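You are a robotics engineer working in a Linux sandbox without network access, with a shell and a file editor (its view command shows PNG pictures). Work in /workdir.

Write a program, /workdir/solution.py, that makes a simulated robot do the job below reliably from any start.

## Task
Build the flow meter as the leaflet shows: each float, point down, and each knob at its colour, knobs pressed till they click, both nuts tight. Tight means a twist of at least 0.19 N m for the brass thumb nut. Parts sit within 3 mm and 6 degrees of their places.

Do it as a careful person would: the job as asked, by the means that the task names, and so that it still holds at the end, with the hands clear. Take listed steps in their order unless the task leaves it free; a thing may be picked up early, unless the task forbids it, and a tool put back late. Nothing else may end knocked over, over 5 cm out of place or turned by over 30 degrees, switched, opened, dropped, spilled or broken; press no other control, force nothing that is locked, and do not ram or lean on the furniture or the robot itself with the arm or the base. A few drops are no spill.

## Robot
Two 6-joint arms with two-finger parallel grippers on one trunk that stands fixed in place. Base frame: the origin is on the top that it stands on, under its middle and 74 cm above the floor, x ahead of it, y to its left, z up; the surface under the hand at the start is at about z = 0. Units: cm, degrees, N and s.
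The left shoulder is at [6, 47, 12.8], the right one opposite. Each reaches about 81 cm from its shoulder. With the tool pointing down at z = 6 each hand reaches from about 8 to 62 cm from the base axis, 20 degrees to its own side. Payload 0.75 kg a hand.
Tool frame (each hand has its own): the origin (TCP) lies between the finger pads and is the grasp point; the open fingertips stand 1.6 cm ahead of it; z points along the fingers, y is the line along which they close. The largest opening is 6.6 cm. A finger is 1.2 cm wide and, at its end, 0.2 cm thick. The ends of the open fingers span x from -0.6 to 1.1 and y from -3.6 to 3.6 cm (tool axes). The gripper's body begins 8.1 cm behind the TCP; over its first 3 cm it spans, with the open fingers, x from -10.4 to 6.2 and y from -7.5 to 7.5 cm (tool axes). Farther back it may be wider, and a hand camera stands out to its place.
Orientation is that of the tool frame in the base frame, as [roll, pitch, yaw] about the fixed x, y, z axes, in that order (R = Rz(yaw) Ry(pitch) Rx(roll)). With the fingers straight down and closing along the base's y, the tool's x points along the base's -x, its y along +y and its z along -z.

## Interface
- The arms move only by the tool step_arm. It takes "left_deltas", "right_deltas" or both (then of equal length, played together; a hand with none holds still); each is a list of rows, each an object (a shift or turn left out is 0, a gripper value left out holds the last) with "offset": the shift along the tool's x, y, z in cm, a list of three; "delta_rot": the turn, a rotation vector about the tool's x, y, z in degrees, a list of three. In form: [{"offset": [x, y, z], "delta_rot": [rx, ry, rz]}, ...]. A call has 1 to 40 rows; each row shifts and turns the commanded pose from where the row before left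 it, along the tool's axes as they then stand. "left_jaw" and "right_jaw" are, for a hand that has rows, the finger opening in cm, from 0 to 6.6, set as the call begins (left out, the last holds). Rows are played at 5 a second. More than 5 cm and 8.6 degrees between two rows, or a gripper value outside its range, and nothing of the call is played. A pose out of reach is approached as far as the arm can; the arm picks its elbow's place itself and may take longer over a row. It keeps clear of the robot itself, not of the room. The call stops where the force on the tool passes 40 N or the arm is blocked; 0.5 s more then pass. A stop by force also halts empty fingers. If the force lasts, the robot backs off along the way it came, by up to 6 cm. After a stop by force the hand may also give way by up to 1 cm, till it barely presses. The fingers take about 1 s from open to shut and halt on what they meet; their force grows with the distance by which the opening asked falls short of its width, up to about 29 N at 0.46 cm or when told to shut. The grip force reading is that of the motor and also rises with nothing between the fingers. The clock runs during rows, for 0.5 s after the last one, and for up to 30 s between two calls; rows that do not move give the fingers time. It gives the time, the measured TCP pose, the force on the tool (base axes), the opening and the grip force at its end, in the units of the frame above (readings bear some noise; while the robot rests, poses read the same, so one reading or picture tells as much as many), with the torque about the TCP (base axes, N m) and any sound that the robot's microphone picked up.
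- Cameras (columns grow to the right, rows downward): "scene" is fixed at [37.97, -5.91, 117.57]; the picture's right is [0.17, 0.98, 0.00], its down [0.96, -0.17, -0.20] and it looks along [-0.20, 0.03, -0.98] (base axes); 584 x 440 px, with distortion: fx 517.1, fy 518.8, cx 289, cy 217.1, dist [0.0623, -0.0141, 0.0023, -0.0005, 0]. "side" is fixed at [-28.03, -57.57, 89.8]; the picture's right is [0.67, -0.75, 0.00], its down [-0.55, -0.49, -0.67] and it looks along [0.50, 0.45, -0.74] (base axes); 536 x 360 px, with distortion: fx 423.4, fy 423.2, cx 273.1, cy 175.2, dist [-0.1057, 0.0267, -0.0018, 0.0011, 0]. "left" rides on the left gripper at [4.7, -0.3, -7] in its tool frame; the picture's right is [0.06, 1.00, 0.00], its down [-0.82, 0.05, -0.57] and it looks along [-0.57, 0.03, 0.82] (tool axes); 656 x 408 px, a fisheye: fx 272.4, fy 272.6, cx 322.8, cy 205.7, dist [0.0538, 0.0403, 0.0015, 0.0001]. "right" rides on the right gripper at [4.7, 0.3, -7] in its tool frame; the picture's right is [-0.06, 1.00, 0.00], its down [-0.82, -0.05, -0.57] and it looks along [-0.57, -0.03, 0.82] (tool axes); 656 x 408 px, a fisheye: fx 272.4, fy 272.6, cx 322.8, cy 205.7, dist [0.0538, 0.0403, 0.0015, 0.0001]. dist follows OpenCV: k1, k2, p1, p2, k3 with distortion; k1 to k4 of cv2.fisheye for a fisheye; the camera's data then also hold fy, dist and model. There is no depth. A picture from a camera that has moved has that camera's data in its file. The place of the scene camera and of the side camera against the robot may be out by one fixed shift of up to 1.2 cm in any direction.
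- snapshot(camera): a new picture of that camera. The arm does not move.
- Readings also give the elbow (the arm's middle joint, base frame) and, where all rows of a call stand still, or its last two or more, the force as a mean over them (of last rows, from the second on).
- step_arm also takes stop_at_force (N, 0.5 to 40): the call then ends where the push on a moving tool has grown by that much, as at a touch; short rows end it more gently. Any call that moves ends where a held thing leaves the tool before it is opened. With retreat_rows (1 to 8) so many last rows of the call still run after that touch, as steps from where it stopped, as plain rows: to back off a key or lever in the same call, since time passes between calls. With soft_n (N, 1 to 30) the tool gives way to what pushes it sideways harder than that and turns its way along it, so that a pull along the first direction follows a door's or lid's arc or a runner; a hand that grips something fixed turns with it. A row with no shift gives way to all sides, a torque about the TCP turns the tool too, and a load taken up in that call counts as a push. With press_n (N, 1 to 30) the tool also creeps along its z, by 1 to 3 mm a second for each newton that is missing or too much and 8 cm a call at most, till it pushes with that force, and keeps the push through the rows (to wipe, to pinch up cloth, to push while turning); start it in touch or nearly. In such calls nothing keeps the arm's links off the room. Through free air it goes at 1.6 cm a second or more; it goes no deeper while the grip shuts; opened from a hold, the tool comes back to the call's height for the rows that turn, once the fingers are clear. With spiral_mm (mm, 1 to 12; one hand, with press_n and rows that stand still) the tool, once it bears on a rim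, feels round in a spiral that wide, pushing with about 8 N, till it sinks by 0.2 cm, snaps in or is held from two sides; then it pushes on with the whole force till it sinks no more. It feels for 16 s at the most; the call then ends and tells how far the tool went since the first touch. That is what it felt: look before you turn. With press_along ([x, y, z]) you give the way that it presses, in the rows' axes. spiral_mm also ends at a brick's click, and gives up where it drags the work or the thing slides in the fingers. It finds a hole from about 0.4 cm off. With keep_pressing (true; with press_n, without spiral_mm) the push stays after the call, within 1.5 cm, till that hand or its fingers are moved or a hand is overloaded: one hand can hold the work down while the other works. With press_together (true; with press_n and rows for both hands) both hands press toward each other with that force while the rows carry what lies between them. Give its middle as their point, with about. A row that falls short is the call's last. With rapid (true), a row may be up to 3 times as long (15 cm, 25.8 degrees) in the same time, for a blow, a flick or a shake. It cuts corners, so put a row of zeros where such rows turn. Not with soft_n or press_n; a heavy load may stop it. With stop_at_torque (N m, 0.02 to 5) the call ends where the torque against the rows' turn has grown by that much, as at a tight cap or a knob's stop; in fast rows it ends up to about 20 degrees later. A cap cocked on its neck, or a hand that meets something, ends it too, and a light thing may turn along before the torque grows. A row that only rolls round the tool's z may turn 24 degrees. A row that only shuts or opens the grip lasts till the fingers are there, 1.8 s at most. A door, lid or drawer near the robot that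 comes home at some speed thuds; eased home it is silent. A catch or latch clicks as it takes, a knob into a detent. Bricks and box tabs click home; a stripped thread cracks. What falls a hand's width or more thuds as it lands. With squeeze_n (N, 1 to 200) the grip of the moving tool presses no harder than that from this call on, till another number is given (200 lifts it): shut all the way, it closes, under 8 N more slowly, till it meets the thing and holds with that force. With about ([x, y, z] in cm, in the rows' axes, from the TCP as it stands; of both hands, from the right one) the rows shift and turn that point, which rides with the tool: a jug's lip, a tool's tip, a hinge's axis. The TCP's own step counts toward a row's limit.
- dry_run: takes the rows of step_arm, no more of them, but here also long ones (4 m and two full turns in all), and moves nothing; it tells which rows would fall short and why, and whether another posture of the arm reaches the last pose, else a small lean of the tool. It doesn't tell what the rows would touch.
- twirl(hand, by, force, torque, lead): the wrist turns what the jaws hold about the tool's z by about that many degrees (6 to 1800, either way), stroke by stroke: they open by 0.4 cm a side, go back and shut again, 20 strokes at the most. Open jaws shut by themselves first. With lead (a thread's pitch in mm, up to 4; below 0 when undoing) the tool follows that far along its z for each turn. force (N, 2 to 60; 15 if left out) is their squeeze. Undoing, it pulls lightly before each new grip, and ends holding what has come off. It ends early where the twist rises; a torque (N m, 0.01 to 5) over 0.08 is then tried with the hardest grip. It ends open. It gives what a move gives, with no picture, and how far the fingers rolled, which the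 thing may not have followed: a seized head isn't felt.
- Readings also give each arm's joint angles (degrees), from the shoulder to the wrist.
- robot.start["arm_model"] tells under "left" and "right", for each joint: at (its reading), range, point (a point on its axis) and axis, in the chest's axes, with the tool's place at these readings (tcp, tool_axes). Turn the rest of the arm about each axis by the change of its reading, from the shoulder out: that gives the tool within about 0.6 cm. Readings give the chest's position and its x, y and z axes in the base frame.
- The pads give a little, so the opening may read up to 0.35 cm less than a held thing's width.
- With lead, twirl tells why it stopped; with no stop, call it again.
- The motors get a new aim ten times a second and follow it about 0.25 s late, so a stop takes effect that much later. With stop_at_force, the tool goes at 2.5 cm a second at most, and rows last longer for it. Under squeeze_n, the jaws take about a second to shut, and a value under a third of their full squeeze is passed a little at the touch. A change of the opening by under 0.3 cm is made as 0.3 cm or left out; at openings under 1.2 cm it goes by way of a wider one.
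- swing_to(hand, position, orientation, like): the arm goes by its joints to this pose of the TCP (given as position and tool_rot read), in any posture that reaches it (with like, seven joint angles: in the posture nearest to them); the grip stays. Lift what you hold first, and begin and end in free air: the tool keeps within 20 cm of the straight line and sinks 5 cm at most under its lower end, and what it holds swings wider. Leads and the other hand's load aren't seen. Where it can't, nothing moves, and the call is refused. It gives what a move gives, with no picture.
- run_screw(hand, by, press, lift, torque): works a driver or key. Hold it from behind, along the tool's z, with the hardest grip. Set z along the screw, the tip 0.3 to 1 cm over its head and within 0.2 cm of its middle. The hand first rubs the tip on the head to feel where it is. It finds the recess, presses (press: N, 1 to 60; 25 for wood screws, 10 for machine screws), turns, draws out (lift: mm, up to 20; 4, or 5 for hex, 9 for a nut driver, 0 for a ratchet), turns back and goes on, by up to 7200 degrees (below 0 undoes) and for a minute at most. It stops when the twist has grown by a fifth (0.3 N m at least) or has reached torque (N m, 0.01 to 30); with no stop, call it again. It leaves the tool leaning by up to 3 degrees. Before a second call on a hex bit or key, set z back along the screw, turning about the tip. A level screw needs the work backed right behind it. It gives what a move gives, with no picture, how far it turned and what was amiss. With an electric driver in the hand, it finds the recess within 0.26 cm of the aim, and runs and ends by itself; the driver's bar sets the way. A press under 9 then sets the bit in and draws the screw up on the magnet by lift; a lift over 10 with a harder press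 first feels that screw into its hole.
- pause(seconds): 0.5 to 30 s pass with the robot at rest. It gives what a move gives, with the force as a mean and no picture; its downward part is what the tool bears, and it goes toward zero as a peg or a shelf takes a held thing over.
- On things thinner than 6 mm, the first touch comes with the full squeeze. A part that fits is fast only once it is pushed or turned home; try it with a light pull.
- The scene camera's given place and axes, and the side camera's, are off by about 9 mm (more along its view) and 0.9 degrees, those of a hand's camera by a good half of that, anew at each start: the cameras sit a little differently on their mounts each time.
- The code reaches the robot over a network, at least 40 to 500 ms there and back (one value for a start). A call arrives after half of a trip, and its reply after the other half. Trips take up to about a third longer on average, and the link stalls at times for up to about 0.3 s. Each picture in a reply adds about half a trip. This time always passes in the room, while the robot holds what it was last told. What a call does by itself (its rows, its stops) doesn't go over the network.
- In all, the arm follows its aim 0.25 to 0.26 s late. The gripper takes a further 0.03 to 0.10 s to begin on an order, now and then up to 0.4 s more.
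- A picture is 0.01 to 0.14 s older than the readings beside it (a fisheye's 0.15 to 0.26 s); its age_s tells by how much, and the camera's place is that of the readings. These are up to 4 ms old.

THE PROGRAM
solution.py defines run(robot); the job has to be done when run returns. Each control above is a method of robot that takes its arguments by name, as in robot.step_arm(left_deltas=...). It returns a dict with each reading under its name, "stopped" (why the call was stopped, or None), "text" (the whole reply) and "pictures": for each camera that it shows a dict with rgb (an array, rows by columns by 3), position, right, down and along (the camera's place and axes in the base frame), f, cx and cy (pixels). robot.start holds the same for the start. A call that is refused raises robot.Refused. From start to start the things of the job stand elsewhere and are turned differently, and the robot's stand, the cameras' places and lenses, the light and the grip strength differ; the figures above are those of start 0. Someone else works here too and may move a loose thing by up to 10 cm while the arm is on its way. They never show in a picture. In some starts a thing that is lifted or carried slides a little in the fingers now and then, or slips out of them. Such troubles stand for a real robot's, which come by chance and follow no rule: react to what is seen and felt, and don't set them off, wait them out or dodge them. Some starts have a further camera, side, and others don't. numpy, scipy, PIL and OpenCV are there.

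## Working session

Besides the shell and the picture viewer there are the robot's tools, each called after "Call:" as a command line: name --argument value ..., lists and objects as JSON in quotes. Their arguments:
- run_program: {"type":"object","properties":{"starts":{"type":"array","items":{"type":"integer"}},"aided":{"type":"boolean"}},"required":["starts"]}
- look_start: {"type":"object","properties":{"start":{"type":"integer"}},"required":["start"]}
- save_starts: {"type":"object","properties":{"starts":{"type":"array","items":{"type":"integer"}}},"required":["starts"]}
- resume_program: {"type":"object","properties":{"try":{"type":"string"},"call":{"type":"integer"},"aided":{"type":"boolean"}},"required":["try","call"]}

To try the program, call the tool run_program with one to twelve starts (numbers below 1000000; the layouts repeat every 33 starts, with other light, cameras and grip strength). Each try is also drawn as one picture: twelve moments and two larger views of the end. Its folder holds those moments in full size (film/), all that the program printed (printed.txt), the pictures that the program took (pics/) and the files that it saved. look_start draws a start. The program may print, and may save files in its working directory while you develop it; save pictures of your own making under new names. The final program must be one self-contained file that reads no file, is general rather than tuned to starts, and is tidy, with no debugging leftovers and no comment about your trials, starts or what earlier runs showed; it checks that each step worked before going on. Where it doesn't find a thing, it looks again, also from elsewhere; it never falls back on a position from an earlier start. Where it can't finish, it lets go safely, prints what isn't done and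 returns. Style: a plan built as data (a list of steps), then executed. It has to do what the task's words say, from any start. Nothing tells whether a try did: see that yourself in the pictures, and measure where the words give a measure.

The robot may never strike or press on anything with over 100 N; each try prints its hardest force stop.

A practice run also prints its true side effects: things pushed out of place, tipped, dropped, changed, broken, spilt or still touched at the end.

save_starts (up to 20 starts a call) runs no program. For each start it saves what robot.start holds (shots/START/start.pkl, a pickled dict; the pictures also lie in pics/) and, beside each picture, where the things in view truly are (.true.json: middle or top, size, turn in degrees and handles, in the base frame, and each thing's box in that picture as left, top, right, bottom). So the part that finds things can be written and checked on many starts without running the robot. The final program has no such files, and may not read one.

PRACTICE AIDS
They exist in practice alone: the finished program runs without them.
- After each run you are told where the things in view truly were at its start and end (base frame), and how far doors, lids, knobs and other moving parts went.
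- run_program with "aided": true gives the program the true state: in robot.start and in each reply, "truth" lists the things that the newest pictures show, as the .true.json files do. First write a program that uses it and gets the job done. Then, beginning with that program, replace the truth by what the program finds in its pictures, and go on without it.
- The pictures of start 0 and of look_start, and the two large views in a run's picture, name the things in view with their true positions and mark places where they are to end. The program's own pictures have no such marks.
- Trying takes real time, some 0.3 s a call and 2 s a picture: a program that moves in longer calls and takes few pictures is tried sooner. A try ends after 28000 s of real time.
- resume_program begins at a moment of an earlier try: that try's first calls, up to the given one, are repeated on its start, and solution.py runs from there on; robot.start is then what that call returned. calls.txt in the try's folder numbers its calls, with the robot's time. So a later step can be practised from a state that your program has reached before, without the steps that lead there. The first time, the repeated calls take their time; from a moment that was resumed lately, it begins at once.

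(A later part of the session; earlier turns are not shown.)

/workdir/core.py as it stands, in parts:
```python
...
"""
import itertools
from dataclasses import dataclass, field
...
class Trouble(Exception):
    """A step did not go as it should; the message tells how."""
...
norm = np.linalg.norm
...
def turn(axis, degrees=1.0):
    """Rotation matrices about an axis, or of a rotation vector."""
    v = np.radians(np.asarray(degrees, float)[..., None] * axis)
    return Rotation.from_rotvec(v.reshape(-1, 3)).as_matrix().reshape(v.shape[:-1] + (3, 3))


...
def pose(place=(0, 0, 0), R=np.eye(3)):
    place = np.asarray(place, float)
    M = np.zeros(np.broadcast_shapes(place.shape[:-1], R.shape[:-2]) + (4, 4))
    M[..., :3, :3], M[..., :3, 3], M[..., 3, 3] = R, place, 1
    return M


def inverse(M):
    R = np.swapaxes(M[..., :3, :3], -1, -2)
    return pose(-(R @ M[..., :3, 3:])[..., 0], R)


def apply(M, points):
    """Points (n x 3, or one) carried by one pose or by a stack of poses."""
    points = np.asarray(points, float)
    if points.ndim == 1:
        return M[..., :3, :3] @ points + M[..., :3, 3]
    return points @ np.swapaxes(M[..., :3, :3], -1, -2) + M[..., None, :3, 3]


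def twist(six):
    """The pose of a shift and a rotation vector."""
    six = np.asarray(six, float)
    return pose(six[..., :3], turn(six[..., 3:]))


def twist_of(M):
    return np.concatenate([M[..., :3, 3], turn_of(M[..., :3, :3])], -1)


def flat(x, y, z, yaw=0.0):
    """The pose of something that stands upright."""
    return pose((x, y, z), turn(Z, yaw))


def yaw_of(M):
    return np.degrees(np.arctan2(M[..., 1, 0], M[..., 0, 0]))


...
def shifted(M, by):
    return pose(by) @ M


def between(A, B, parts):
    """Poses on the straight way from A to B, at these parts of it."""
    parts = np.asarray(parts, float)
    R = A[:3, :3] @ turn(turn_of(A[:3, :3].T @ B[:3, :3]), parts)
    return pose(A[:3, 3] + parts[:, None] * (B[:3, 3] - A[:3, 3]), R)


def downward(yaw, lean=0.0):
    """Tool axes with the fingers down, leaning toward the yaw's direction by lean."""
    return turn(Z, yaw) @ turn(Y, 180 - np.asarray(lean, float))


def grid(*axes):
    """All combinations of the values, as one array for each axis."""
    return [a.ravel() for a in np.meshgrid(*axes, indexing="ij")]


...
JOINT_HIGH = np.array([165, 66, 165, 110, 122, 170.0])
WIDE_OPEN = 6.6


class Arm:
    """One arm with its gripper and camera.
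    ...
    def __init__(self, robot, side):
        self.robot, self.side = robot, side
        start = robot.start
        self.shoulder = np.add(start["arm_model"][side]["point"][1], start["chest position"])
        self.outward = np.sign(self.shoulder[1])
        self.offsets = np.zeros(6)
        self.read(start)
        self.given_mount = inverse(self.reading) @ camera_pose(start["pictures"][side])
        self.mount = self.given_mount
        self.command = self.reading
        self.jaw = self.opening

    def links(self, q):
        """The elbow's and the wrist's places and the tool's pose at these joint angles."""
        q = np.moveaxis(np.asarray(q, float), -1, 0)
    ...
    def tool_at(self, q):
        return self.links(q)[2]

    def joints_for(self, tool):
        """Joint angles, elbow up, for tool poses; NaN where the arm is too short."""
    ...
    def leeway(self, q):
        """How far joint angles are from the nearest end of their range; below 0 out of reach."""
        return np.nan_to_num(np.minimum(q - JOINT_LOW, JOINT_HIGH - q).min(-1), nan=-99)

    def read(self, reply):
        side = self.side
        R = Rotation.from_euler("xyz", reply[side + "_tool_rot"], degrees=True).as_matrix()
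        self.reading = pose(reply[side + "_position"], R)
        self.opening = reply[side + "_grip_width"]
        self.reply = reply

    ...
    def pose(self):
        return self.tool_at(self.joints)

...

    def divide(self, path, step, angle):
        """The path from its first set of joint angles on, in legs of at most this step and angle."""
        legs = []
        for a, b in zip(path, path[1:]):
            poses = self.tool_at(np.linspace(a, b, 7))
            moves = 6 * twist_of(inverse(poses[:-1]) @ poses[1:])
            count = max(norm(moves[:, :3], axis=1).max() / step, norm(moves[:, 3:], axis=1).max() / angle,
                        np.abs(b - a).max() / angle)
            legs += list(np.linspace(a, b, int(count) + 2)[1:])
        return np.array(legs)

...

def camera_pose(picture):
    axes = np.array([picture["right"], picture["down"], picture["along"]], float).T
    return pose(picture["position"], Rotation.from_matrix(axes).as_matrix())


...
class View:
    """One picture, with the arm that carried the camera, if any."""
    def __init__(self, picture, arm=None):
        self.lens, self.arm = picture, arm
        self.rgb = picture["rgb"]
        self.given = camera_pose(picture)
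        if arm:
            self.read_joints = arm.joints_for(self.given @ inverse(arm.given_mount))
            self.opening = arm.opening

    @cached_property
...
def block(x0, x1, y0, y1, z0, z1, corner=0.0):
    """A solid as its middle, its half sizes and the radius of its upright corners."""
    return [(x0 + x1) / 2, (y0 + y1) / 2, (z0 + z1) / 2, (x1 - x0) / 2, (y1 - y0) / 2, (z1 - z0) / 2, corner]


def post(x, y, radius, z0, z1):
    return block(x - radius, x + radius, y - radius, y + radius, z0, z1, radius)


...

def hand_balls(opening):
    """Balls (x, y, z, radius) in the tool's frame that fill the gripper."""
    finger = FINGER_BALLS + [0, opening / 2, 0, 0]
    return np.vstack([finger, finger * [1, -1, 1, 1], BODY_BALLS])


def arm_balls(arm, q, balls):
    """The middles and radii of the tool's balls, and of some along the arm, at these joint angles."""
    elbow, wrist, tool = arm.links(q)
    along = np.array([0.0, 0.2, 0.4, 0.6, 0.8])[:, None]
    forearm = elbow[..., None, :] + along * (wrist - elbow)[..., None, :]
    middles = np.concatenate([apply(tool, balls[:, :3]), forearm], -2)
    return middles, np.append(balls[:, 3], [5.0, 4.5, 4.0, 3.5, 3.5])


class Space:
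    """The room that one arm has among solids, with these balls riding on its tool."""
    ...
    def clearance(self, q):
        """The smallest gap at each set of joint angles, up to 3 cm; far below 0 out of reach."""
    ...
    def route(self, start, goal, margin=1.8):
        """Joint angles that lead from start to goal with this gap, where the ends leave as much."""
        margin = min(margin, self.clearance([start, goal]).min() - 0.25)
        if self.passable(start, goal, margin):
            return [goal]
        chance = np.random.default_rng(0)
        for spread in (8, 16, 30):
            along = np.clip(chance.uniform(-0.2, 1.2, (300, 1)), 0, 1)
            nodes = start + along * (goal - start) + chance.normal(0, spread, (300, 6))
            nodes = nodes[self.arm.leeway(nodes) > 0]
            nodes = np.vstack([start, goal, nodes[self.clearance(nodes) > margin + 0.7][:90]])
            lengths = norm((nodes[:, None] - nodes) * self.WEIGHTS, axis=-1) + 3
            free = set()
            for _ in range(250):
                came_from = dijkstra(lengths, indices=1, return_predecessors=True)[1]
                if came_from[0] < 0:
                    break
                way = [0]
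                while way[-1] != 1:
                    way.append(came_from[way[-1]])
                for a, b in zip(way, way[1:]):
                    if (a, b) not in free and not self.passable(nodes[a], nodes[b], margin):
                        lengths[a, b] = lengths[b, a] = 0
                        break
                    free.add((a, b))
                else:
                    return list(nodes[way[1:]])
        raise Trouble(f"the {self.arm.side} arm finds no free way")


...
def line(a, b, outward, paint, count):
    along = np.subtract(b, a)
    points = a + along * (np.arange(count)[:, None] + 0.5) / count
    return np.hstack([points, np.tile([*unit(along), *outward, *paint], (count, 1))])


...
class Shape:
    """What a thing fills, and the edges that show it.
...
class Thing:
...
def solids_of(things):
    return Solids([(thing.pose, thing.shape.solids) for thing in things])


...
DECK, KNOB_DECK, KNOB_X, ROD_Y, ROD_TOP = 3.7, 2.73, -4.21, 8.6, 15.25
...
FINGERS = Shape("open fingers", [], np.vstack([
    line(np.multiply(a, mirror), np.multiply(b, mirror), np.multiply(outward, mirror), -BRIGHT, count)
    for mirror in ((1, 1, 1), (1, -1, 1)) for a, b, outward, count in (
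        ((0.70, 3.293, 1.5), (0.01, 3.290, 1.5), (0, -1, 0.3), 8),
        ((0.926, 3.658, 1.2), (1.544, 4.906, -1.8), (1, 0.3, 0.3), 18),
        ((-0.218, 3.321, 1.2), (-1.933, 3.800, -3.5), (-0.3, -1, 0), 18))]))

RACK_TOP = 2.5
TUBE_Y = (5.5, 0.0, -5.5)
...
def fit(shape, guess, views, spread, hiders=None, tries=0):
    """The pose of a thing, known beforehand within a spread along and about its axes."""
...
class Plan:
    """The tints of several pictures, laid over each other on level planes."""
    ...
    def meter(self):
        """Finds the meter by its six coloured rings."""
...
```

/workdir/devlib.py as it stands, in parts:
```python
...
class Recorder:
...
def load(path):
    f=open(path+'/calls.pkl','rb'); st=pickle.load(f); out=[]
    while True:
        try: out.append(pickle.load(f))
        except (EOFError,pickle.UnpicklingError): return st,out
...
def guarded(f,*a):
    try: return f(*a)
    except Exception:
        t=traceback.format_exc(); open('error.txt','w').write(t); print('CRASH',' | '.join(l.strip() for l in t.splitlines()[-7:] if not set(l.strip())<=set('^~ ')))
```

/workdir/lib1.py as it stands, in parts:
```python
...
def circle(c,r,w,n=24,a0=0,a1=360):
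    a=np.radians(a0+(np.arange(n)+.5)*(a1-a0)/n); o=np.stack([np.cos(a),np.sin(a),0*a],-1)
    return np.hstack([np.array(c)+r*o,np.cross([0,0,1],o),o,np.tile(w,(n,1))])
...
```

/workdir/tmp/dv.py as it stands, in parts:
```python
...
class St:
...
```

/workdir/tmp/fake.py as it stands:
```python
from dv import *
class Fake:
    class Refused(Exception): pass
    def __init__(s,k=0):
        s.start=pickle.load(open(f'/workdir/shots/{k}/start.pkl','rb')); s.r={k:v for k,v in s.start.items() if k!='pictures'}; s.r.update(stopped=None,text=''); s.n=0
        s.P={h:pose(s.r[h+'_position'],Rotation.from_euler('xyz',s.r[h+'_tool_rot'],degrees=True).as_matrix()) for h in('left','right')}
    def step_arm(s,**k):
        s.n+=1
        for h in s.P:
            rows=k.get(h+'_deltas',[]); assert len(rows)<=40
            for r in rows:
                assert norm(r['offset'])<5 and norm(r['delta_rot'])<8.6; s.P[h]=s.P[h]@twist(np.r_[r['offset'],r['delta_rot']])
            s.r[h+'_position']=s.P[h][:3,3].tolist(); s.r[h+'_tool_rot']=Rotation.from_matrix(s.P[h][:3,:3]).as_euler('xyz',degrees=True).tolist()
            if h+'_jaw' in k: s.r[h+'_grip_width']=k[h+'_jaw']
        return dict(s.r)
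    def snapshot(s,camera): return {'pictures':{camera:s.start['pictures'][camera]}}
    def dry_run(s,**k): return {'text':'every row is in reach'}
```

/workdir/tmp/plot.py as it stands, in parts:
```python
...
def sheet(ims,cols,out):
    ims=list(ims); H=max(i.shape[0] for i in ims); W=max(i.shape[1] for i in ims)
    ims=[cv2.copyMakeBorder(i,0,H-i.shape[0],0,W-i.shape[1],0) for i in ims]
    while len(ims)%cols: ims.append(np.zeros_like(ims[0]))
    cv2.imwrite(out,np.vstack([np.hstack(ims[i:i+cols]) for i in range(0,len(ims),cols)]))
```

```bash
cd /workdir && cat > tmp/sv2.py <<'E'
from dv import *
L=[l for s in(0,1,2) for l in pickle.load(open(f'runs/011_start{s}/servo.pkl','rb'))]
for m in 'ABCD':
    E=np.array([l[2] for l in L if l[1]==m]); d=10*norm(E[:,:,:2],axis=2)
    print(m,'med',np.median(d,0),'p90',np.percentile(d,90,axis=0),'\n   best-so-far p50/p90',np.percentile(np.minimum.accumulate(d[:,:6],1),[50,90],axis=0).ravel(),'z',10*np.abs(E[:,:,2]).mean(0))
    print('   drift in descent',np.percentile(10*norm(E[:,6:,:2]-E[:,5:6,:2],axis=2),[50,90],axis=0).ravel())
for l in L[4:6]:
    print(l[1]); print(np.c_[l[3][:6,0]-l[4],l[3][:6,1]-l[4]])
E
python3 tmp/sv2.py
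```

```text
A med [2.8  0.89 1.31 0.97 1.06 1.08 1.28 0.74 0.65 0.79] p90 [4.12 1.69 1.83 1.59 2.19 2.03 2.07 1.4  1.43 1.34] 
   best-so-far p50/p90 [2.8  0.86 0.7  0.65 0.6  0.45 4.12 1.64 1.41 1.12 0.9  0.8 ] z [1.42 0.57 0.61 0.85 0.66 0.73 1.35 1.08 0.71 1.2 ]
   drift in descent [1.7  1.5  1.06 1.46 2.81 2.87 2.19 2.27]
B med [2.9  1.12 1.   0.8  0.71 0.86 1.17 0.68 0.75 0.75] p90 [4.05 2.11 1.8  1.59 1.59 1.59 1.97 1.21 1.25 1.27] 
   best-so-far p50/p90 [2.9  1.12 0.83 0.53 0.42 0.4  4.05 2.07 1.38 0.98 0.86 0.81] z [1.89 1.08 1.22 1.35 1.61 1.73 1.37 0.97 0.85 1.4 ]
   drift in descent [1.61 1.14 1.12 1.2  2.76 2.13 1.9  2.23]
C med [2.81 0.89 0.79 0.77 0.65 0.67 0.74 0.78 0.76 0.65] p90 [4.3  2.11 1.37 1.37 1.2  1.34 1.43 1.33 1.41 1.42] 
   best-so-far p50/p90 [2.81 0.89 0.54 0.45 0.35 0.33 4.3  2.11 1.14 0.93 0.68 0.52] z [2.04 0.64 0.48 0.59 0.61 0.48 0.77 0.99 0.92 1.07]
   drift in descent [1.06 1.34 1.03 1.03 1.56 2.25 2.14 1.99]
D med [2.45 0.98 0.78 0.96 0.87 0.98 1.47 0.74 0.61 0.77] p90 [3.93 1.89 1.83 1.96 1.97 1.96 2.23 1.21 1.35 1.44] 
   best-so-far p50/p90 [2.45 0.98 0.65 0.57 0.54 0.52 3.93 1.73 1.59 0.95 0.88 0.85] z [2.1  1.07 0.55 0.71 0.72 0.69 1.75 0.89 1.13 1.13]
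   drift in descent [1.82 1.43 1.1  1.34 3.37 2.77 2.12 2.08]
A
[[-0.15 -0.12 -0.71  0.05  0.33 -0.13 -0.1   0.82 -1.24  0.14  0.46 -0.18]
 [ 0.05 -0.94  0.54 -0.07 -0.13  0.09 -0.06  0.03 -0.1  -0.04  0.2  -0.07]
 [ 0.11 -0.91  0.63  0.19 -0.33  0.15 -0.01 -0.01  0.02 -0.   -0.   -0.11]
 [-0.01 -0.29  0.17  0.08 -0.13  0.27  0.01 -0.03  0.52 -0.   -0.49 -0.09]
 [-0.14 -0.09 -0.23  0.08  0.07  0.35 -0.02 -0.05  0.37 -0.11  0.09  0.16]
 [ 0.04  0.09 -0.6   0.2  -0.36 -0.25 -0.01 -0.02  0.2   0.02 -0.54  0.2 ]]
B
[[-0.08 -0.41 -0.34  0.15  0.12  0.18  0.15  0.42 -0.62  0.09  0.15  0.06]
 [-0.28 -0.83  0.29  0.03 -0.03 -0.04 -0.12  0.13 -0.26  0.09  0.09 -0.21]
 [-0.08 -0.33 -0.01  0.42  0.48  0.18 -0.15  0.12 -0.26  0.19  0.26 -0.23]
 [-0.1  -0.33 -0.01  0.53  0.3   0.16 -0.14  0.1  -0.23  0.19  0.25 -0.22]
 [-0.1  -0.35  0.02  0.62  0.17  0.17 -0.11  0.06 -0.17  0.59  0.12 -0.16]
 [-0.07 -0.39  0.09  0.03  0.45  0.23 -0.13 -0.07  0.05  0.14  0.05  0.08]]
```

```bash
cd /workdir && cat > tmp/sv3.py <<'E'
from dv import *
ims=[]
for s in (0,1):
  L=pickle.load(open(f'runs/011_start{s}/servo.pkl','rb'))
  for j in range(5):
    im=np.full((330,330,3),255,np.uint8); f=lambda x,y:(int(165+x*130),int(165-y*130))
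    for k in(-1,-.5,0,.5,1): cv2.line(im,f(k,-2),f(k,2),(220,)*3); cv2.line(im,f(-2,k),f(2,k),(220,)*3)
    cv2.line(im,f(-2,-2),f(2,2),(220,)*3)
    for l in L:
        if l[1]=='C' or l[0]!=0 and False: continue
        Q=l[3][:,:,j]
        for i in range(1,6): cv2.circle(im,f(Q[i,0]-Q[i-1,1],Q[i,1]-Q[i-1,1]),2,[(255,0,0),(0,0,255),(0,150,0)][l[0]],-1)
    ims.append(im)
sheet(ims,5,'tmp/a.png')
L=pickle.load(open(f'runs/011_start0/servo.pkl','rb'))
for l in L[6:7]+L[8:9]+L[10:11]:
    print(l[1]); print(np.c_[l[3][:,0]-l[4],l[3][:,1]-l[4]][:,[0,6,1,7,2,8,3,9,4,10]])
E
python3 tmp/sv3.py; tail -5 runs/011_start0/calls.txt | cut -c1-400
```

```text
C
[[-0.31 -0.03 -0.45  0.51 -0.24 -0.73  0.33  0.35 -0.26  0.02]
 [-0.11 -0.17 -0.97  0.15  0.5  -0.05  0.45 -0.05 -0.27 -0.19]
 [ 0.07 -0.21 -1.12 -0.02  0.54  0.2   0.5   0.19 -0.09 -0.06]
 [ 0.28  0.04 -1.09 -0.06  0.34 -0.01  0.31  0.19 -0.03  0.19]
 [ 0.25  0.12 -1.03 -0.11  0.35  0.1   0.12 -0.29 -0.22 -0.29]
 [ 0.13 -0.14 -0.93  0.06  0.25 -0.23  0.41  0.19  0.07  0.29]
 [ 0.26  0.19 -1.07 -0.18  1.18  0.92 -0.01 -0.19 -0.85 -0.85]
 [-0.32  0.14 -0.17 -0.26  1.66  1.55  0.41  0.05 -1.23 -1.21]
 [-0.46 -0.21 -0.02 -0.36  2.18  2.33  0.12  0.12 -1.88 -2.15]
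 [ 0.15 -0.18 -0.02 -0.27  3.24  3.16 -0.   -0.   -2.79 -2.89]]
A
[[ 0.01 -0.33  0.12  0.95 -1.33 -1.51  0.11  0.14  0.64  0.6 ]
 [ 0.21 -0.13 -0.83  0.16  0.17 -0.29 -0.01  0.09  0.04  0.08]
 [ 0.34  0.09 -0.99  0.06  0.46 -0.08 -0.09 -0.   -0.04  0.02]
 [-0.16  0.14 -1.06 -0.2   0.55  0.23  0.03 -0.09  0.03  0.02]
 [-0.3   0.05  0.14 -0.16 -0.28  0.17  0.15 -0.    0.01 -0.01]
 [-0.34 -0.05  0.3  -0.15 -0.45  0.12  0.03 -0.    0.13  0.03]
 [ 0.11 -0.02  0.39 -0.1   0.72  0.51  0.03 -0.2  -0.69 -0.76]
 [ 0.01 -0.04 -0.64 -0.22  1.57  1.5   0.15  0.09 -1.15 -1.33]
 [ 0.14 -0.05  0.17 -0.18  2.09  1.92 -0.18 -0.14 -1.64 -1.78]
 [ 0.2  -0.06 -0.73 -0.07  3.47  2.73  0.2  -0.08 -2.89 -2.39]]
C
[[-0.06  0.04 -0.84  0.07  0.2  -0.3   0.08 -0.03 -0.41 -0.22]
 [ 0.14 -0.12 -0.91 -0.31  0.49  0.55  0.2   0.12 -0.2  -0.43]
 [ 0.26  0.13 -0.6   0.09 -0.06 -0.26  0.08 -0.39  0.24  0.5 ]
 [ 0.13 -0.29 -0.69 -0.1   0.2   0.13  0.46  0.3  -0.27 -0.32]
 [ 0.42  0.33 -0.6   0.26  0.07 -0.18  0.16 -0.12  0.05  0.1 ]
 [ 0.09 -0.19 -0.86  0.1   0.25 -0.24  0.28  0.19 -0.05  0.26]
 [ 0.28  0.2  -1.04 -0.11  1.19  0.65 -0.14 -0.33 -0.93 -0.7 ]
 [-0.33  0.16 -1.09 -0.29  1.94  1.28  0.42  0.12 -1.47 -1.17]
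 [-0.49 -0.28 -0.03 -0.29  2.74  2.18  0.06  0.09 -2.15 -1.94]
 [ 0.19 -0.12 -1.07 -0.34  3.95  3.79 -0.03 -0.   -3.27 -3.45]]
530 570.2 s step_arm
531 571.0 s step_arm
532 571.9 s step_arm
533 572.7 s step_arm
534 579.0 s step_arm
```

View /workdir/tmp/a.png

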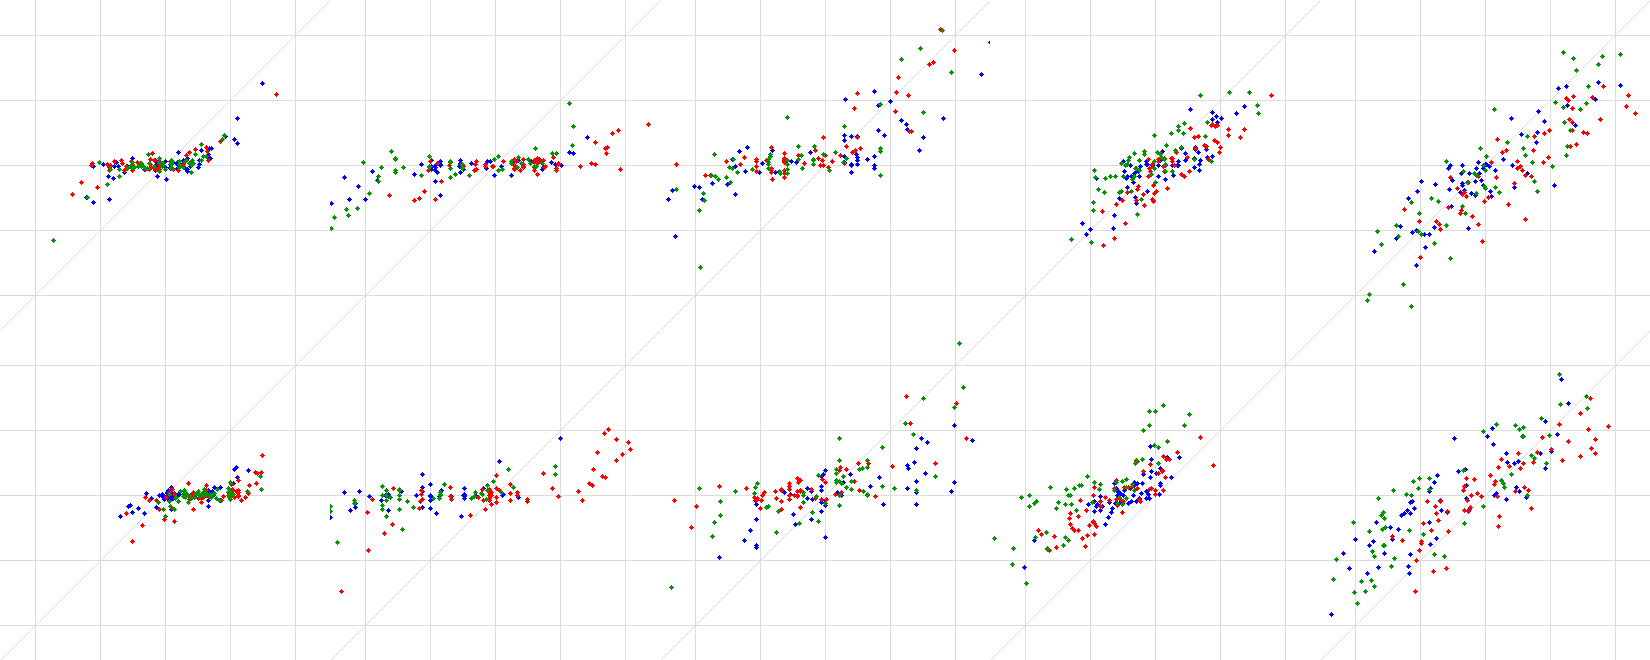

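```bash
cd /workdir && python3 - <<'E'
import sys; sys.path.insert(0,'tmp')
from dv import *
np.set_printoptions(precision=3)
st,calls=load('runs/010_start3'); a=Arm(St(st),'left'); b=Arm(St(st),'right')
for n,kw,r in calls[:26]:
    if n=='step_arm':
        a.read(r); b.read(r); q=np.array(r['left_joint angles'])[[0,1,3,4,5,6]]
        print(r['left_position'],r['left_tool_rot'],r['left_joint angles'],'| R',r['right_position'],r['right_tool_rot'],r['right_joint angles'])
    else:
        v=View(r['pictures']['left'],a); print('    pic-vs-reading',twist_of(inverse(a.reading)@v.tool), v.lens['position'],v.lens['right'])
print(r['text'] if n=='step_arm' else calls[24][2]['text'])
E
```

```text
[28.13, 6.75, 27.58] [178.8, -0.6, 179.8] [61.2, 25.2, 0.0, 45.0, 0.0, 111.1, 61.0] | R [29.73, -51.07, 25.81] [179.1, -0.4, 170.1] [-10.5, -21.8, 0.0, 106.3, 1.0, 96.0, -0.5]
[29.81, 51.13, 25.62] [-178.7, -0.3, -170.2] [-10.9, -21.8, 0.0, 106.7, 1.3, 95.5, -1.0] | R [29.7, -51.06, 25.77] [179.0, -0.4, 170.1] [-10.5, -21.9, 0.0, 106.4, 1.0, 96.0, -0.6]
[28.01, 45.23, 22.82] [-178.8, 0.1, 175.2] [3.6, -26.3, 0.0, 115.4, 1.2, 90.8, -1.2] | R [29.69, -51.07, 25.76] [179.0, -0.5, 170.1] [-10.6, -21.9, 0.0, 106.4, 1.0, 96.0, -0.6]
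    pic-vs-reading [-0.002 -0.022  0.008 -0.045  0.046 -0.015] [23.3  45.52 29.74] [ 0.025  1.    -0.022]
[41.56, 44.09, 22.56] [-178.8, -0.6, 175.0] [4.0, -0.1, 0.0, 90.7, 1.2, 90.1, -1.0] | R [29.67, -51.06, 25.73] [179.0, -0.5, 170.0] [-10.6, -21.9, 0.0, 106.4, 1.0, 96.0, -0.6]
    pic-vs-reading [ 0.021  0.005 -0.009 -0.028  0.002 -0.028] [36.91 44.42 29.55] [ 0.028  0.999 -0.022]
[35.37, 26.61, 22.72] [-179.4, -0.3, 145.0] [34.5, -0.2, 0.0, 90.4, 0.6, 90.1, -0.5] | R [29.65, -51.06, 25.72] [179.0, -0.5, 170.0] [-10.6, -21.9, 0.0, 106.5, 1.0, 96.0, -0.6]
    pic-vs-reading [ 0.044 -0.011  0.026 -0.133  0.011 -0.053] [31.4  29.17 29.65] [ 0.524  0.852 -0.01 ]
[24.13, 34.32, 22.99] [-179.4, 0.6, 145.0] [34.5, -26.5, 0.0, 115.2, 0.6, 90.7, -0.6] | R [29.64, -51.07, 25.71] [179.0, -0.5, 170.0] [-10.6, -21.9, 0.0, 106.5, 1.0, 96.0, -0.6]
    pic-vs-reading [ 0.04  -0.014 -0.005 -0.12   0.05  -0.001] [20.08 36.94 29.88] [ 0.525  0.851 -0.011]
[15.48, 27.17, 23.07] [-179.9, 0.8, 115.4] [64.3, -26.9, 0.0, 115.4, 0.1, 90.8, -0.3] | R [29.63, -51.07, 25.7] [179.0, -0.5, 170.0] [-10.6, -21.9, 0.0, 106.5, 1.0, 96.0, -0.6]
    pic-vs-reading [ 0.068 -0.008  0.006 -0.128  0.058 -0.014] [13.18 31.47 29.93] [ 0.877  0.481 -0.002]
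[24.73, 14.23, 23.02] [180.0, 0.1, 119.6] [60.2, 3.4, 0.0, 85.4, 0.0, 91.1, -0.2] | R [29.62, -51.07, 25.7] [179.0, -0.5, 170.0] [-10.6, -22.0, 0.0, 106.5, 1.0, 96.0, -0.6]
    pic-vs-reading [ 0.055 -0.014 -0.018 -0.133  0.023 -0.016] [22.15 18.26 29.96] [0.839 0.544 0.001]
[9.02, 14.03, 22.8] [179.5, 0.0, 95.1] [85.1, -5.4, 0.0, 96.3, -0.5, 89.1, 0.1] | R [29.63, -51.1, 25.71] [179.0, -0.5, 170.0] [-10.7, -22.0, 0.0, 106.6, 1.0, 96.0, -0.6]
    pic-vs-reading [ 0.058 -0.024  0.028 -0.178  0.027 -0.012] [ 8.27 18.75 29.7 ] [0.989 0.147 0.01 ]
[4.19, 24.98, 22.89] [179.3, 0.5, 85.4] [95.3, -26.5, 0.0, 115.5, -0.7, 90.6, 0.6] | R [29.63, -51.1, 25.71] [179.0, -0.5, 170.0] [-10.7, -22.0, 0.0, 106.6, 1.0, 96.0, -0.6]
    pic-vs-reading [ 0.076 -0.017 -0.009 -0.158  0.099  0.029] [ 4.24 29.83 29.79] [ 1.    -0.022  0.013]
[28.12, 5.39, 22.03] [180.0, -19.8, -75.9] [59.7, 9.1, 0.0, 82.2, 5.8, 69.7, 162.7] | R [29.61, -51.1, 25.71] [179.0, -0.5, 170.0] [-10.7, -22.0, 0.0, 106.6, 1.0, 96.0, -0.6]
    pic-vs-reading [-0.017 -0.07   0.006 -0.058  0.138 -0.004] [28.91  3.47 30.14] [-0.955 -0.297  0.019]
[32.53, 4.51, 22.12] [180.0, -20.1, -120.2] [50.6, 23.5, 0.0, 60.9, 18.8, 88.4, 111.0] | R [29.61, -51.11, 25.71] [179.0, -0.5, 170.0] [-10.7, -22.0, 0.0, 106.6, 1.0, 96.0, -0.7]
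    pic-vs-reading [-0.047 -0.031 -0.017 -0.023  0.091  0.047] [31.75  2.67 30.25] [-0.89   0.455  0.019]
[31.85, 1.39, 22.93] [179.9, -10.2, -134.5] [56.7, 38.4, 0.0, 32.3, 10.5, 107.0, 105.4] | R [29.6, -51.11, 25.71] [179.0, -0.5, 170.0] [-10.7, -22.0, 0.0, 106.6, 1.0, 96.0, -0.7]
    pic-vs-reading [-0.043  0.001  0.014 -0.046  0.137 -0.025] [29.67 -1.17 30.57] [-0.753  0.658  0.011]
[22.66, -2.65, 21.18] [179.7, 20.2, -165.0] [79.0, 38.9, 0.0, 36.7, -20.9, 105.2, 88.6] | R [29.6, -51.11, 25.71] [179.0, -0.5, 170.0] [-10.7, -22.1, 0.0, 106.6, 1.0, 96.0, -0.7]
    pic-vs-reading [ 0.024 -0.005  0.009 -0.013  0.02  -0.087] [16.13 -4.68 26.04] [-0.314  0.949 -0.017]
time_s: 38.8
left_position: [22.66, -2.65, 21.18]
left_tool_rot: [179.7, 20.2, -165.0]
left_contact_force: [1.9, -8.6, 4.4]
left_mean force: [1.28, -8.58, 3.27]
left_wrist_torque: [0.05, 0.05, 0.01]
left_grip_width: 6.59
left_gripper_force: 0.0
left_joint angles: [79.0, 38.9, 0.0, 36.7, -20.9, 105.2, 88.6]
left_elbow: [10.51, 24.0, 32.41]
right_position: [29.6, -51.11, 25.71]
right_tool_rot: [179.0, -0.5, 170.0]
right_contact_force: [1.6, 0.8, -0.4]
right_mean force: [1.32, 0.09, -0.08]
right_wrist_torque: [0.01, 0.01, -0.01]
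right_grip_width: 6.59
right_gripper_force: 0.1
right_joint angles: [-10.7, -22.1, 0.0, 106.6, 1.0, 96.0, -0.7]
right_elbow: [0.4, -45.9, 42.79]
left joints allow a turn about the tool's z of: [260.0, -80.0]
chest position: [-0.02, 0.02, 12.81]
chest axes: [[1.0, 0.0, 0.0], [0.0, 1.0, 0.0], [0.0, 0.0, 1.0]]
```

```bash
cd /workdir && python3 - <<'E'
import sys; sys.path.insert(0,'tmp')
from dv import *
np.set_printoptions(precision=2)
a=Arm(St(pickle.load(open('shots/0/start.pkl','rb'))),'left')
for s in (0,1,2):
  L=pickle.load(open(f'runs/011_start{s}/servo.pkl','rb'))
  T=[]
  for l in L:
    if l[1]!='C': continue
    Q=l[3][1:6]; e=twist_of(inverse(a.tool_at(Q[:,0]))@a.tool_at(Q[:,1])); T.append(np.c_[e-e.mean(0),(Q[:,1]-Q[:,0])-(Q[:,1]-Q[:,0]).mean(0)])
  T=np.array(T); F=T.reshape(-1,12); print(s,'sd',F.std(0)*1.12,'lag1',(T[:,1:]*T[:,:-1]).mean((0,1))/F.var(0))
  if s==0: print(np.corrcoef(F.T)[:6,:6]); print(np.corrcoef(F.T)[6:,6:]); print(T[2][:,:6]);print(T[3][:,:6])
E
```

```text
0 sd [0.05 0.04 0.06 0.13 0.12 0.13 0.08 0.12 0.19 0.12 0.17 0.15] lag1 [-0.08 -0.04  0.11 -0.35 -0.46 -0.25 -0.54 -0.24 -0.2  -0.27 -0.54 -0.29]
[[ 1.   -0.07  0.18 -0.12  0.11  0.2 ]
 [-0.07  1.   -0.06 -0.29  0.13 -0.03]
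 [ 0.18 -0.06  1.   -0.2   0.32  0.21]
 [-0.12 -0.29 -0.2   1.   -0.13 -0.29]
 [ 0.11  0.13  0.32 -0.13  1.    0.24]
 [ 0.2  -0.03  0.21 -0.29  0.24  1.  ]]
[[ 1.    0.13 -0.16 -0.59  0.06  0.47]
 [ 0.13  1.   -0.83 -0.02  0.67  0.3 ]
 [-0.16 -0.83  1.    0.07 -0.81 -0.22]
 [-0.59 -0.02  0.07  1.    0.08 -0.32]
 [ 0.06  0.67 -0.81  0.08  1.    0.28]
 [ 0.47  0.3  -0.22 -0.32  0.28  1.  ]]
[[-0.03  0.    0.01  0.1  -0.22 -0.08]
 [ 0.03  0.06 -0.05  0.    0.28 -0.08]
 [ 0.12 -0.05 -0.06  0.1  -0.12  0.02]
 [-0.1   0.01  0.07 -0.    0.08  0.02]
 [-0.02 -0.03  0.02 -0.2  -0.02  0.12]]
[[ 0.02  0.02 -0.08  0.   -0.1   0.06]
 [-0.07 -0.06 -0.02  0.   -0.1   0.06]
 [ 0.01  0.02  0.    0.2   0.   -0.04]
 [ 0.01  0.03  0.05 -0.3   0.2   0.16]
 [ 0.03 -0.01  0.05  0.1  -0.   -0.24]]
1 sd [0.05 0.05 0.06 0.12 0.12 0.14 0.08 0.15 0.2  0.13 0.16 0.16] lag1 [-0.01 -0.26 -0.04 -0.37 -0.02 -0.38 -0.22 -0.2  -0.03 -0.17 -0.12 -0.35]
2 sd [0.04 0.04 0.04 0.11 0.1  0.12 0.09 0.12 0.16 0.09 0.16 0.13] lag1 [-0.05 -0.01 -0.37 -0.26 -0.24 -0.17  0.04 -0.09 -0.23 -0.27 -0.4  -0.46]
```

```bash
cd /workdir
python3 - <<'E'
import re
p='/workdir/src/20_arm.py'; s=open(p).read()
s=s.replace('''WIDE_OPEN = 6.6
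''','''SLACK = np.array([0.2, 0.5, 0.3, 0.12, 0.17, 0.22])  # how far friction holds each joint behind its aim
WIDE_OPEN = 6.6
''')
s=s.replace('''        self.offsets = np.zeros(6)
''','''        self.offsets, self.sag = np.zeros(6), np.zeros(6)
''')
s=s.replace('''        self.jaw = self.opening

''','''        self.jaw = self.opening
        self.load = None

''')
i=s.index('    def divide'); j=s.index('def camera_pose')
s=s[:i]+'''    def divide(self, path, step, angle, eased=False):
        """The path from its first set of joint angles on, in legs of at most this step and angle."""
        legs = []
        for a, b in zip(path, path[1:]):
            poses = self.tool_at(np.linspace(a, b, 7))
            moves = 6 * twist_of(inverse(poses[:-1]) @ poses[1:])
            count = max(norm(moves[:, :3], axis=1).max() / step, norm(moves[:, 3:], axis=1).max() / angle,
                        np.abs(b - a).max() / angle)
            parts = np.linspace(0, 1, int(1.5 * count + 3 if eased else count + 2))[1:, None]
            legs += list(a + (b - a) * (parts**2 * (3 - 2 * parts) if eased else parts))
        return np.array(legs)

    def rows(self, poses):
        poses = np.concatenate([[self.command], poses])
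        steps = np.round(twist_of(inverse(poses[:-1]) @ poses[1:]), 6)
        return {self.side + "_deltas": [{"offset": s[:3].tolist(), "delta_rot": s[3:].tolist()} for s in steps]}

    def can_reach(self, path):
        """Whether the robot itself finds that the arm can take these joint angles in turn."""
        poses = self.tool_at(np.array(path) - self.offsets)
        return "fall short" not in self.robot.dry_run(**self.rows(poses))["text"]

    def play(self, aims, jaw=None, **options):
        """Sends a row or more for each set of joint angles."""
        goals = self.tool_at(self.divide([self.aim, *aims], 4.5, 8.0) - self.offsets)
        if jaw is not None:
            self.jaw = options[self.side + "_jaw"] = float(np.clip(jaw, 0, WIDE_OPEN))
        for first in range(0, len(goals), 40):
            self.read(self.robot.step_arm(**self.rows(goals[first:first + 40]), **options))
            why = self.reply["stopped"] or ("out of reach" if "out of reach" in self.reply["text"] else None)
            self.command = self.reading if why or "press_n" in options else goals[:first + 40][-1]
            if why:
                raise Trouble(f"the {self.side} arm stopped: {why}")

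    def follow(self, path, jaw=None, eased=False, learn=0.7):
        """Moves through joint angles, aiming beyond them by what each joint sags and sticks."""
        path = self.divide([self.joints, *path], 3.5, 6.5, eased)
        heading = np.clip(np.diff(path, axis=0, prepend=[self.joints]) / 0.05, -1, 1)
        self.play(path + self.sag + SLACK * heading, jaw)
        self.sag = np.clip(self.sag + learn * np.abs(heading[-1]) * (path[-1] - self.joints), -2, 2)

    def slide(self, goal, step=0.8, **options):
        """Moves the tool on a straight line to a pose."""
        count = int(norm(goal[:3, 3] - self.pose[:3, 3]) / step) + 1
        path = self.joints_for(between(self.pose, goal, np.linspace(0, 1, count + 1)[1:]))
        if not np.isfinite(path).all():
            raise Trouble(f"the {self.side} arm is too short")
        self.follow(path, **options)

    def settle(self, goal, tolerance, point=(0, 0, 1), tries=8):
        """Brings a point of the tool level with and over its place at the goal.

        Each try backs off a little and comes down again, so that friction
        holds every joint from the side from which it goes on.
        """
        q, lower = self.joints_for(np.array([goal, shifted(goal, -0.5 * Z)]))
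        if not np.isfinite(q).all():
            raise Trouble(f"the {self.side} arm is too short")
        down = np.where(lower - q < -0.01, -1, 1)
        back = q - down * [0.3, 0.6, 0.7, 0.4, 0.5, 0.4]
        for count in range(tries):
            miss = apply(self.pose, point) - apply(goal, point)
            if norm(miss * [1, 1, 0.5]) < tolerance * (1 + 0.1 * count):
                return
            self.follow([back, q - 0.2 * down, q], learn=0.6)

    def grip(self, jaw, **options):
        self.play([self.joints + self.sag] * 5, jaw, **options)

    def rest(self, seconds=0.5):
        self.read(self.robot.pause(seconds=seconds))


'''+s[j:]
open(p,'w').write(s)
p='/workdir/src/25_view.py'; s=open(p).read()
s=s.replace('''            self.read_joints = arm.joints_for(self.given @ inverse(arm.given_mount))
            self.opening = arm.opening
''','''            self.read_joints, self.opening = arm.joints_for(arm.reading), arm.opening
''')
open(p,'w').write(s)
E
cat > src/55_calibration.py <<'E'


# ---------------------------------------------------------------- calibration

@dataclass
class Sighting:
    """A landmark's pose in a camera's frame, with weights that tell how well each direction is known."""
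    view: View
    landmark: Thing
    pose: np.ndarray
    weights: np.ndarray


def sighting(view, landmark, found):
    floor = np.diag(np.square([0.02, 0.02, 0.02, 0.08, 0.08, 0.08]))
    information = found.information @ np.linalg.inv(np.eye(6) + floor @ found.information)
    sizes, axes = np.linalg.eigh((information + information.T) / 2)
    return Sighting(view, landmark, inverse(view.camera) @ found.pose, (axes * np.sqrt(np.maximum(sizes, 0))).T)


def mount_from_fingers(arm, views):
    """The camera's pose on the gripper, as the open fingers in its pictures show it, or None."""
    still = [copy.copy(view) for view in views]
    for view in still:
        view.read_joints = views[0].read_joints
    found = fit(FINGERS, still[0].tool, still, [0.45, 0.45, 0.45, 0.6, 0.6, 0.6], tries=6000)
    return inverse(found.pose) @ still[0].camera if found.support > 0.45 else None


def calibrate(arms, sightings):
    """Finds the joints' offsets, the cameras' mounts and the landmarks' poses that agree with the sightings."""
    landmarks = list(dict.fromkeys(s.landmark for s in sightings))
    groups = [[s for s in sightings if s.view.arm is arm] for arm in arms]

    def unpack(values):
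        return values[:12 * len(arms)].reshape(-1, 2, 6), values[12 * len(arms):].reshape(-1, 4)

    def misfit(values):
        hands, places = unpack(values)
        terms = [places[:, 2] / 0.1]
        for arm, group, (offsets, shift) in zip(arms, groups, hands):
            mount = arm.given_mount @ twist(shift)
            terms += [offsets / 3, shift / 0.7]
            if arm.seen_mount is not None:
                terms.append(twist_of(inverse(arm.seen_mount) @ mount) / [0.08, 0.08, 0.08, 0.4, 0.4, 0.4])
            if group:
                cameras = arm.tool_at(np.array([s.view.read_joints for s in group]) + offsets) @ mount
                seen = cameras @ np.array([s.pose for s in group])
                astray = twist_of(inverse(seen) @ np.array([flat(*places[landmarks.index(s.landmark)]) for s in group]))
                terms.append((np.array([s.weights for s in group]) @ astray[..., None]).ravel())
        return np.concatenate(terms)

    start = [[*arm.offsets, *twist_of(inverse(arm.given_mount) @ arm.mount)] for arm in arms]
    start += [[*thing.pose[:3, 3], yaw_of(thing.pose)] for thing in landmarks]
    rough = least_squares(misfit, np.concatenate(start), loss="soft_l1", f_scale=2.0, max_nfev=25)
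    result = least_squares(misfit, rough.x, loss="cauchy", f_scale=2.5, max_nfev=15)
    hands, places = unpack(result.x)
    for arm, (offsets, shift) in zip(arms, hands):
        arm.offsets, arm.mount = offsets, arm.given_mount @ twist(shift)
    for thing, place in zip(landmarks, places):
        thing.pose = flat(*place)
    return result.cost / len(sightings)
E
sed -i 's/^import itertools$/import copy\nimport itertools/' src/10_geometry.py
sed -i 's/^        self.mount = self.given_mount$/        self.mount, self.seen_mount = self.given_mount, None/' src/20_arm.py
sed -i 's/^DECK, KNOB_DECK, KNOB_X, ROD_Y, ROD_TOP = .*/DECK, KNOB_DECK, KNOB_X, ROD_Y, ROD_TOP = 3.6, 2.615, -4.2, 8.6, 15.15/; s/^RACK_TOP = 2.5/RACK_TOP = 2.4/' src/40_models.py
cat > src/60_bench.py <<'E'


# ---------------------------------------------------------------- the bench

def robot_solids(arms):
    """The table, the camera's pole and the arms' feet."""
    solids = [block(-60, 120, -120, 120, -20, 0), post(0, 0, 5.8, 0, 7), post(0, 0, 3.8, 0, 20), post(0, 0, 2.6, 0, 90)]
    for x, y, _ in (arm.shoulder for arm in arms):
        solids += [post(x, y, 11.2, 0, 2.5), post(x, y, 6.5, 0, 17), block(x - 20, x - 6, y - 5.5, y + 5.5, 0, 8)]
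    return Shape("robot", solids)


UNEXPLORED = [Thing(Shape("parts", [block(12, 60, -40, 40, 0, 16.5)]), pose()),
              Thing(Shape("leaflet", [block(0, 10, -35, 40, 0, 36)]), pose((43, 0, 0), turn(Y, 20)))]


class Bench:
    """The two arms, and what is known of the things round them."""

    def __init__(self, robot):
        self.robot = robot
        self.arms = [Arm(robot, side) for side in ("left", "right")]
        self.fixed = Thing(robot_solids(self.arms), pose())
        self.things = list(UNEXPLORED)
        self.meter = None

    def other(self, arm):
        return self.arms[1 - self.arms.index(arm)]

    def look(self, arm):
        arm.rest()
        return View(self.robot.snapshot(camera=arm.side)["pictures"][arm.side], arm)

    def solids(self, *left_out):
        """All that stands on the table."""
        return solids_of([thing for thing in self.things if thing.state != "held" and thing not in left_out])

    def space(self, arm, balls, left_out=(), idle=None):
        """The arm's room; idle gives the other arm's joint angles, if not those that it has now."""
        other = self.other(arm)
        middles, radii = arm_balls(other, other.joints if idle is None else idle, COARSE_HAND)
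        bulk = Thing(Shape("arm", [post(x, y, r, z - r, z + r) for (x, y, z), r in zip(middles, radii)]), pose())
        standing = [thing for thing in self.things if thing.state != "held" and thing not in left_out]
        return Space(arm, solids_of([self.fixed, bulk, *standing]), balls)

    def travel(self, arm, goal, jaw=None):
        """Takes the arm, with what it holds, to these joint angles by a free way."""
        balls = hand_balls(arm.opening)
        if jaw is not None:
            balls = np.vstack([balls, hand_balls(jaw)])
        if arm.load:
            balls = np.vstack([balls, filling(arm.load.thing.shape, arm.load.pose)])
        arm.follow(self.space(arm, balls).route(arm.joints, goal), jaw, eased=True)

    def park(self, arm):
        if np.abs(arm.joints - parked(arm)).max() > 4:
            self.travel(arm, parked(arm), WIDE_OPEN)


def overhead(arm, inward, radius, height):
    """Joint angles that hold the tool upright at a bearing and distance from the shoulder."""
    bearing = -inward * arm.outward
    place = arm.shoulder * [1, 1, 0] + radius * turn(Z, bearing) @ X + height * Z
    return arm.joints_for(pose(place, downward(bearing)))


def parked(arm):
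    return overhead(arm, -10, 24, 26)
E
python3 - <<'E'
p='/workdir/src/30_space.py'; s=open(p).read()
s=s.replace('''

def hand_balls(opening):''','''
COARSE_HAND = np.array([(0, 0, -2, 4.5), (0, -4, -9, 4.5), (0, 4, -9, 4.5), (-7, 0, -12, 4.5), (0, 0, -17, 4.5)])


def hand_balls(opening):''')
s=s.replace('''def arm_balls(''','''def filling(shape, where):
    """Balls that fill a thing at this pose."""
    balls = []
    for solid in np.array(shape.solids):
        radius = max(solid[3:6].min(), min(solid[3:5].min(), 1.2), 0.5)
        spans = np.maximum(solid[3:6] - 0.7 * radius, 0) * (solid[3:6] > 1.01 * radius)
        steps = grid(*(np.linspace(-span, span, int(np.ceil(1.1 * span / max(radius, 0.9))) + 1) for span in spans))
        balls += [(*apply(where, solid[:3] + step), radius) for step in zip(*steps)]
    return np.array(balls)


def arm_balls(''')
s=s.replace('''        chance = np.random.default_rng(0)
        for spread in (8, 16, 30):
            along = np.clip(chance.uniform(-0.2, 1.2, (300, 1)), 0, 1)
            nodes = start + along * (goal - start) + chance.normal(0, spread, (300, 6))
            nodes = nodes[self.arm.leeway(nodes) > 0]
''','''        chance = np.random.default_rng(0)
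        level = self.arm.tool_at(np.linspace(start, goal, 5))
        raised = self.arm.joints_for(np.vstack([shifted(level, rise * Z) for rise in (2, 4, 7, 10, 14)]))
        for spread, count in ((0, 0), (8, 300), (16, 300), (30, 500)):
            along = np.clip(chance.uniform(-0.2, 1.2, (count, 1)), 0, 1)
            nodes = np.vstack([raised, start + along * (goal - start) + chance.normal(0, spread, (count, 6))])
            nodes = nodes[self.arm.leeway(nodes) > 0]
''')
s=s.replace("nodes[self.clearance(nodes) > margin + 0.7][:90]","nodes[self.clearance(nodes) > margin + 0.4][:110]")
open(p,'w').write(s)
E
cat > src/65_survey.py <<'E'


# ---------------------------------------------------------------- the survey

SURVEY = ((5, 22), (5, 36), (35, 36), (35, 22), (65, 22), (60, 38), (85, 33), (95, 22))


def sweep(bench, arm):
    """Pictures of the arm's side of the table."""
    views = []
    for inward, radius in SURVEY:
        bench.travel(arm, overhead(arm, inward, radius, 23), WIDE_OPEN)
        views.append(bench.look(arm))
    return views


def postures_round(bench, arm, place, count):
    """Joint angles, as unlike each other as may be, at which the hand's camera looks at a place."""
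    yaw, lean, far = grid(np.arange(-150, 151, 15.0), np.arange(-20, 41, 10.0), [23.0, 27.0])
    axes = downward(yaw, lean)
    ahead = arm.mount[:3, 3] + far[:, None] * [-0.21, 0, 0.98]
    options = arm.joints_for(pose(place - (axes @ ahead[..., None])[..., 0], axes))
    options = options[(arm.leeway(options) > 3) & (np.abs(options[:, 3]) < 45)]
    options = options[bench.space(arm, hand_balls(WIDE_OPEN)).clearance(options) > 2]
    if not len(options):
        return []
    scaled = options * [2, 1, 1, 1, 1, 0.4]
    chosen = [norm(scaled - np.median(scaled, 0), axis=1).argmin()]
    while len(chosen) < count:
        chosen.append(norm(scaled[:, None] - scaled[chosen], axis=-1).min(1).argmax())
    return sorted(options[chosen], key=lambda q: q[5])
E
python3 build.py
cat > tmp/gather2.py <<'E'
import sys,pickle; sys.path.insert(0,'/workdir')
from core import *
from devlib import *
def main(robot):
    b=Bench(robot)
    for a in sorted(b.arms,key=lambda a:-abs(a.pose[1,3])): b.park(a)
    V=[View(robot.snapshot(camera=c)['pictures'][c]) for c in ('scene','side') if c in robot.start['pictures']]
    sc,M=max((Plan([v]).meter() for v in V),key=lambda x:x[0]); print(round(sc,2),M[:2,3])
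    for a in b.arms:
        sweep(b,a)
        for q in postures_round(b,a,apply(M,[-1.5,0,DECK]),7): b.travel(a,q); b.look(a)
        b.park(a)
def run(robot): guarded(main,Recorder(robot))
E
cat >> tmp/fake.py <<'E'
    def pause(s,**k): return dict(s.r)
E
cp tmp/gather2.py solution.py; cd tmp; python3 -c "
from fake import *
import gather2
for k in (0,5,17):
    t=time.time(); f=Fake(k); gather2.main(f); print(f.n,time.time()-t)" 2>&1 | tail
```

```text
0.77 [33.4  1.1]
36 0.6827068328857422
0.96 [29.2  2. ]
36 0.8732683658599854
0.86 [32.2 -1.6]
36 0.845677375793457
```

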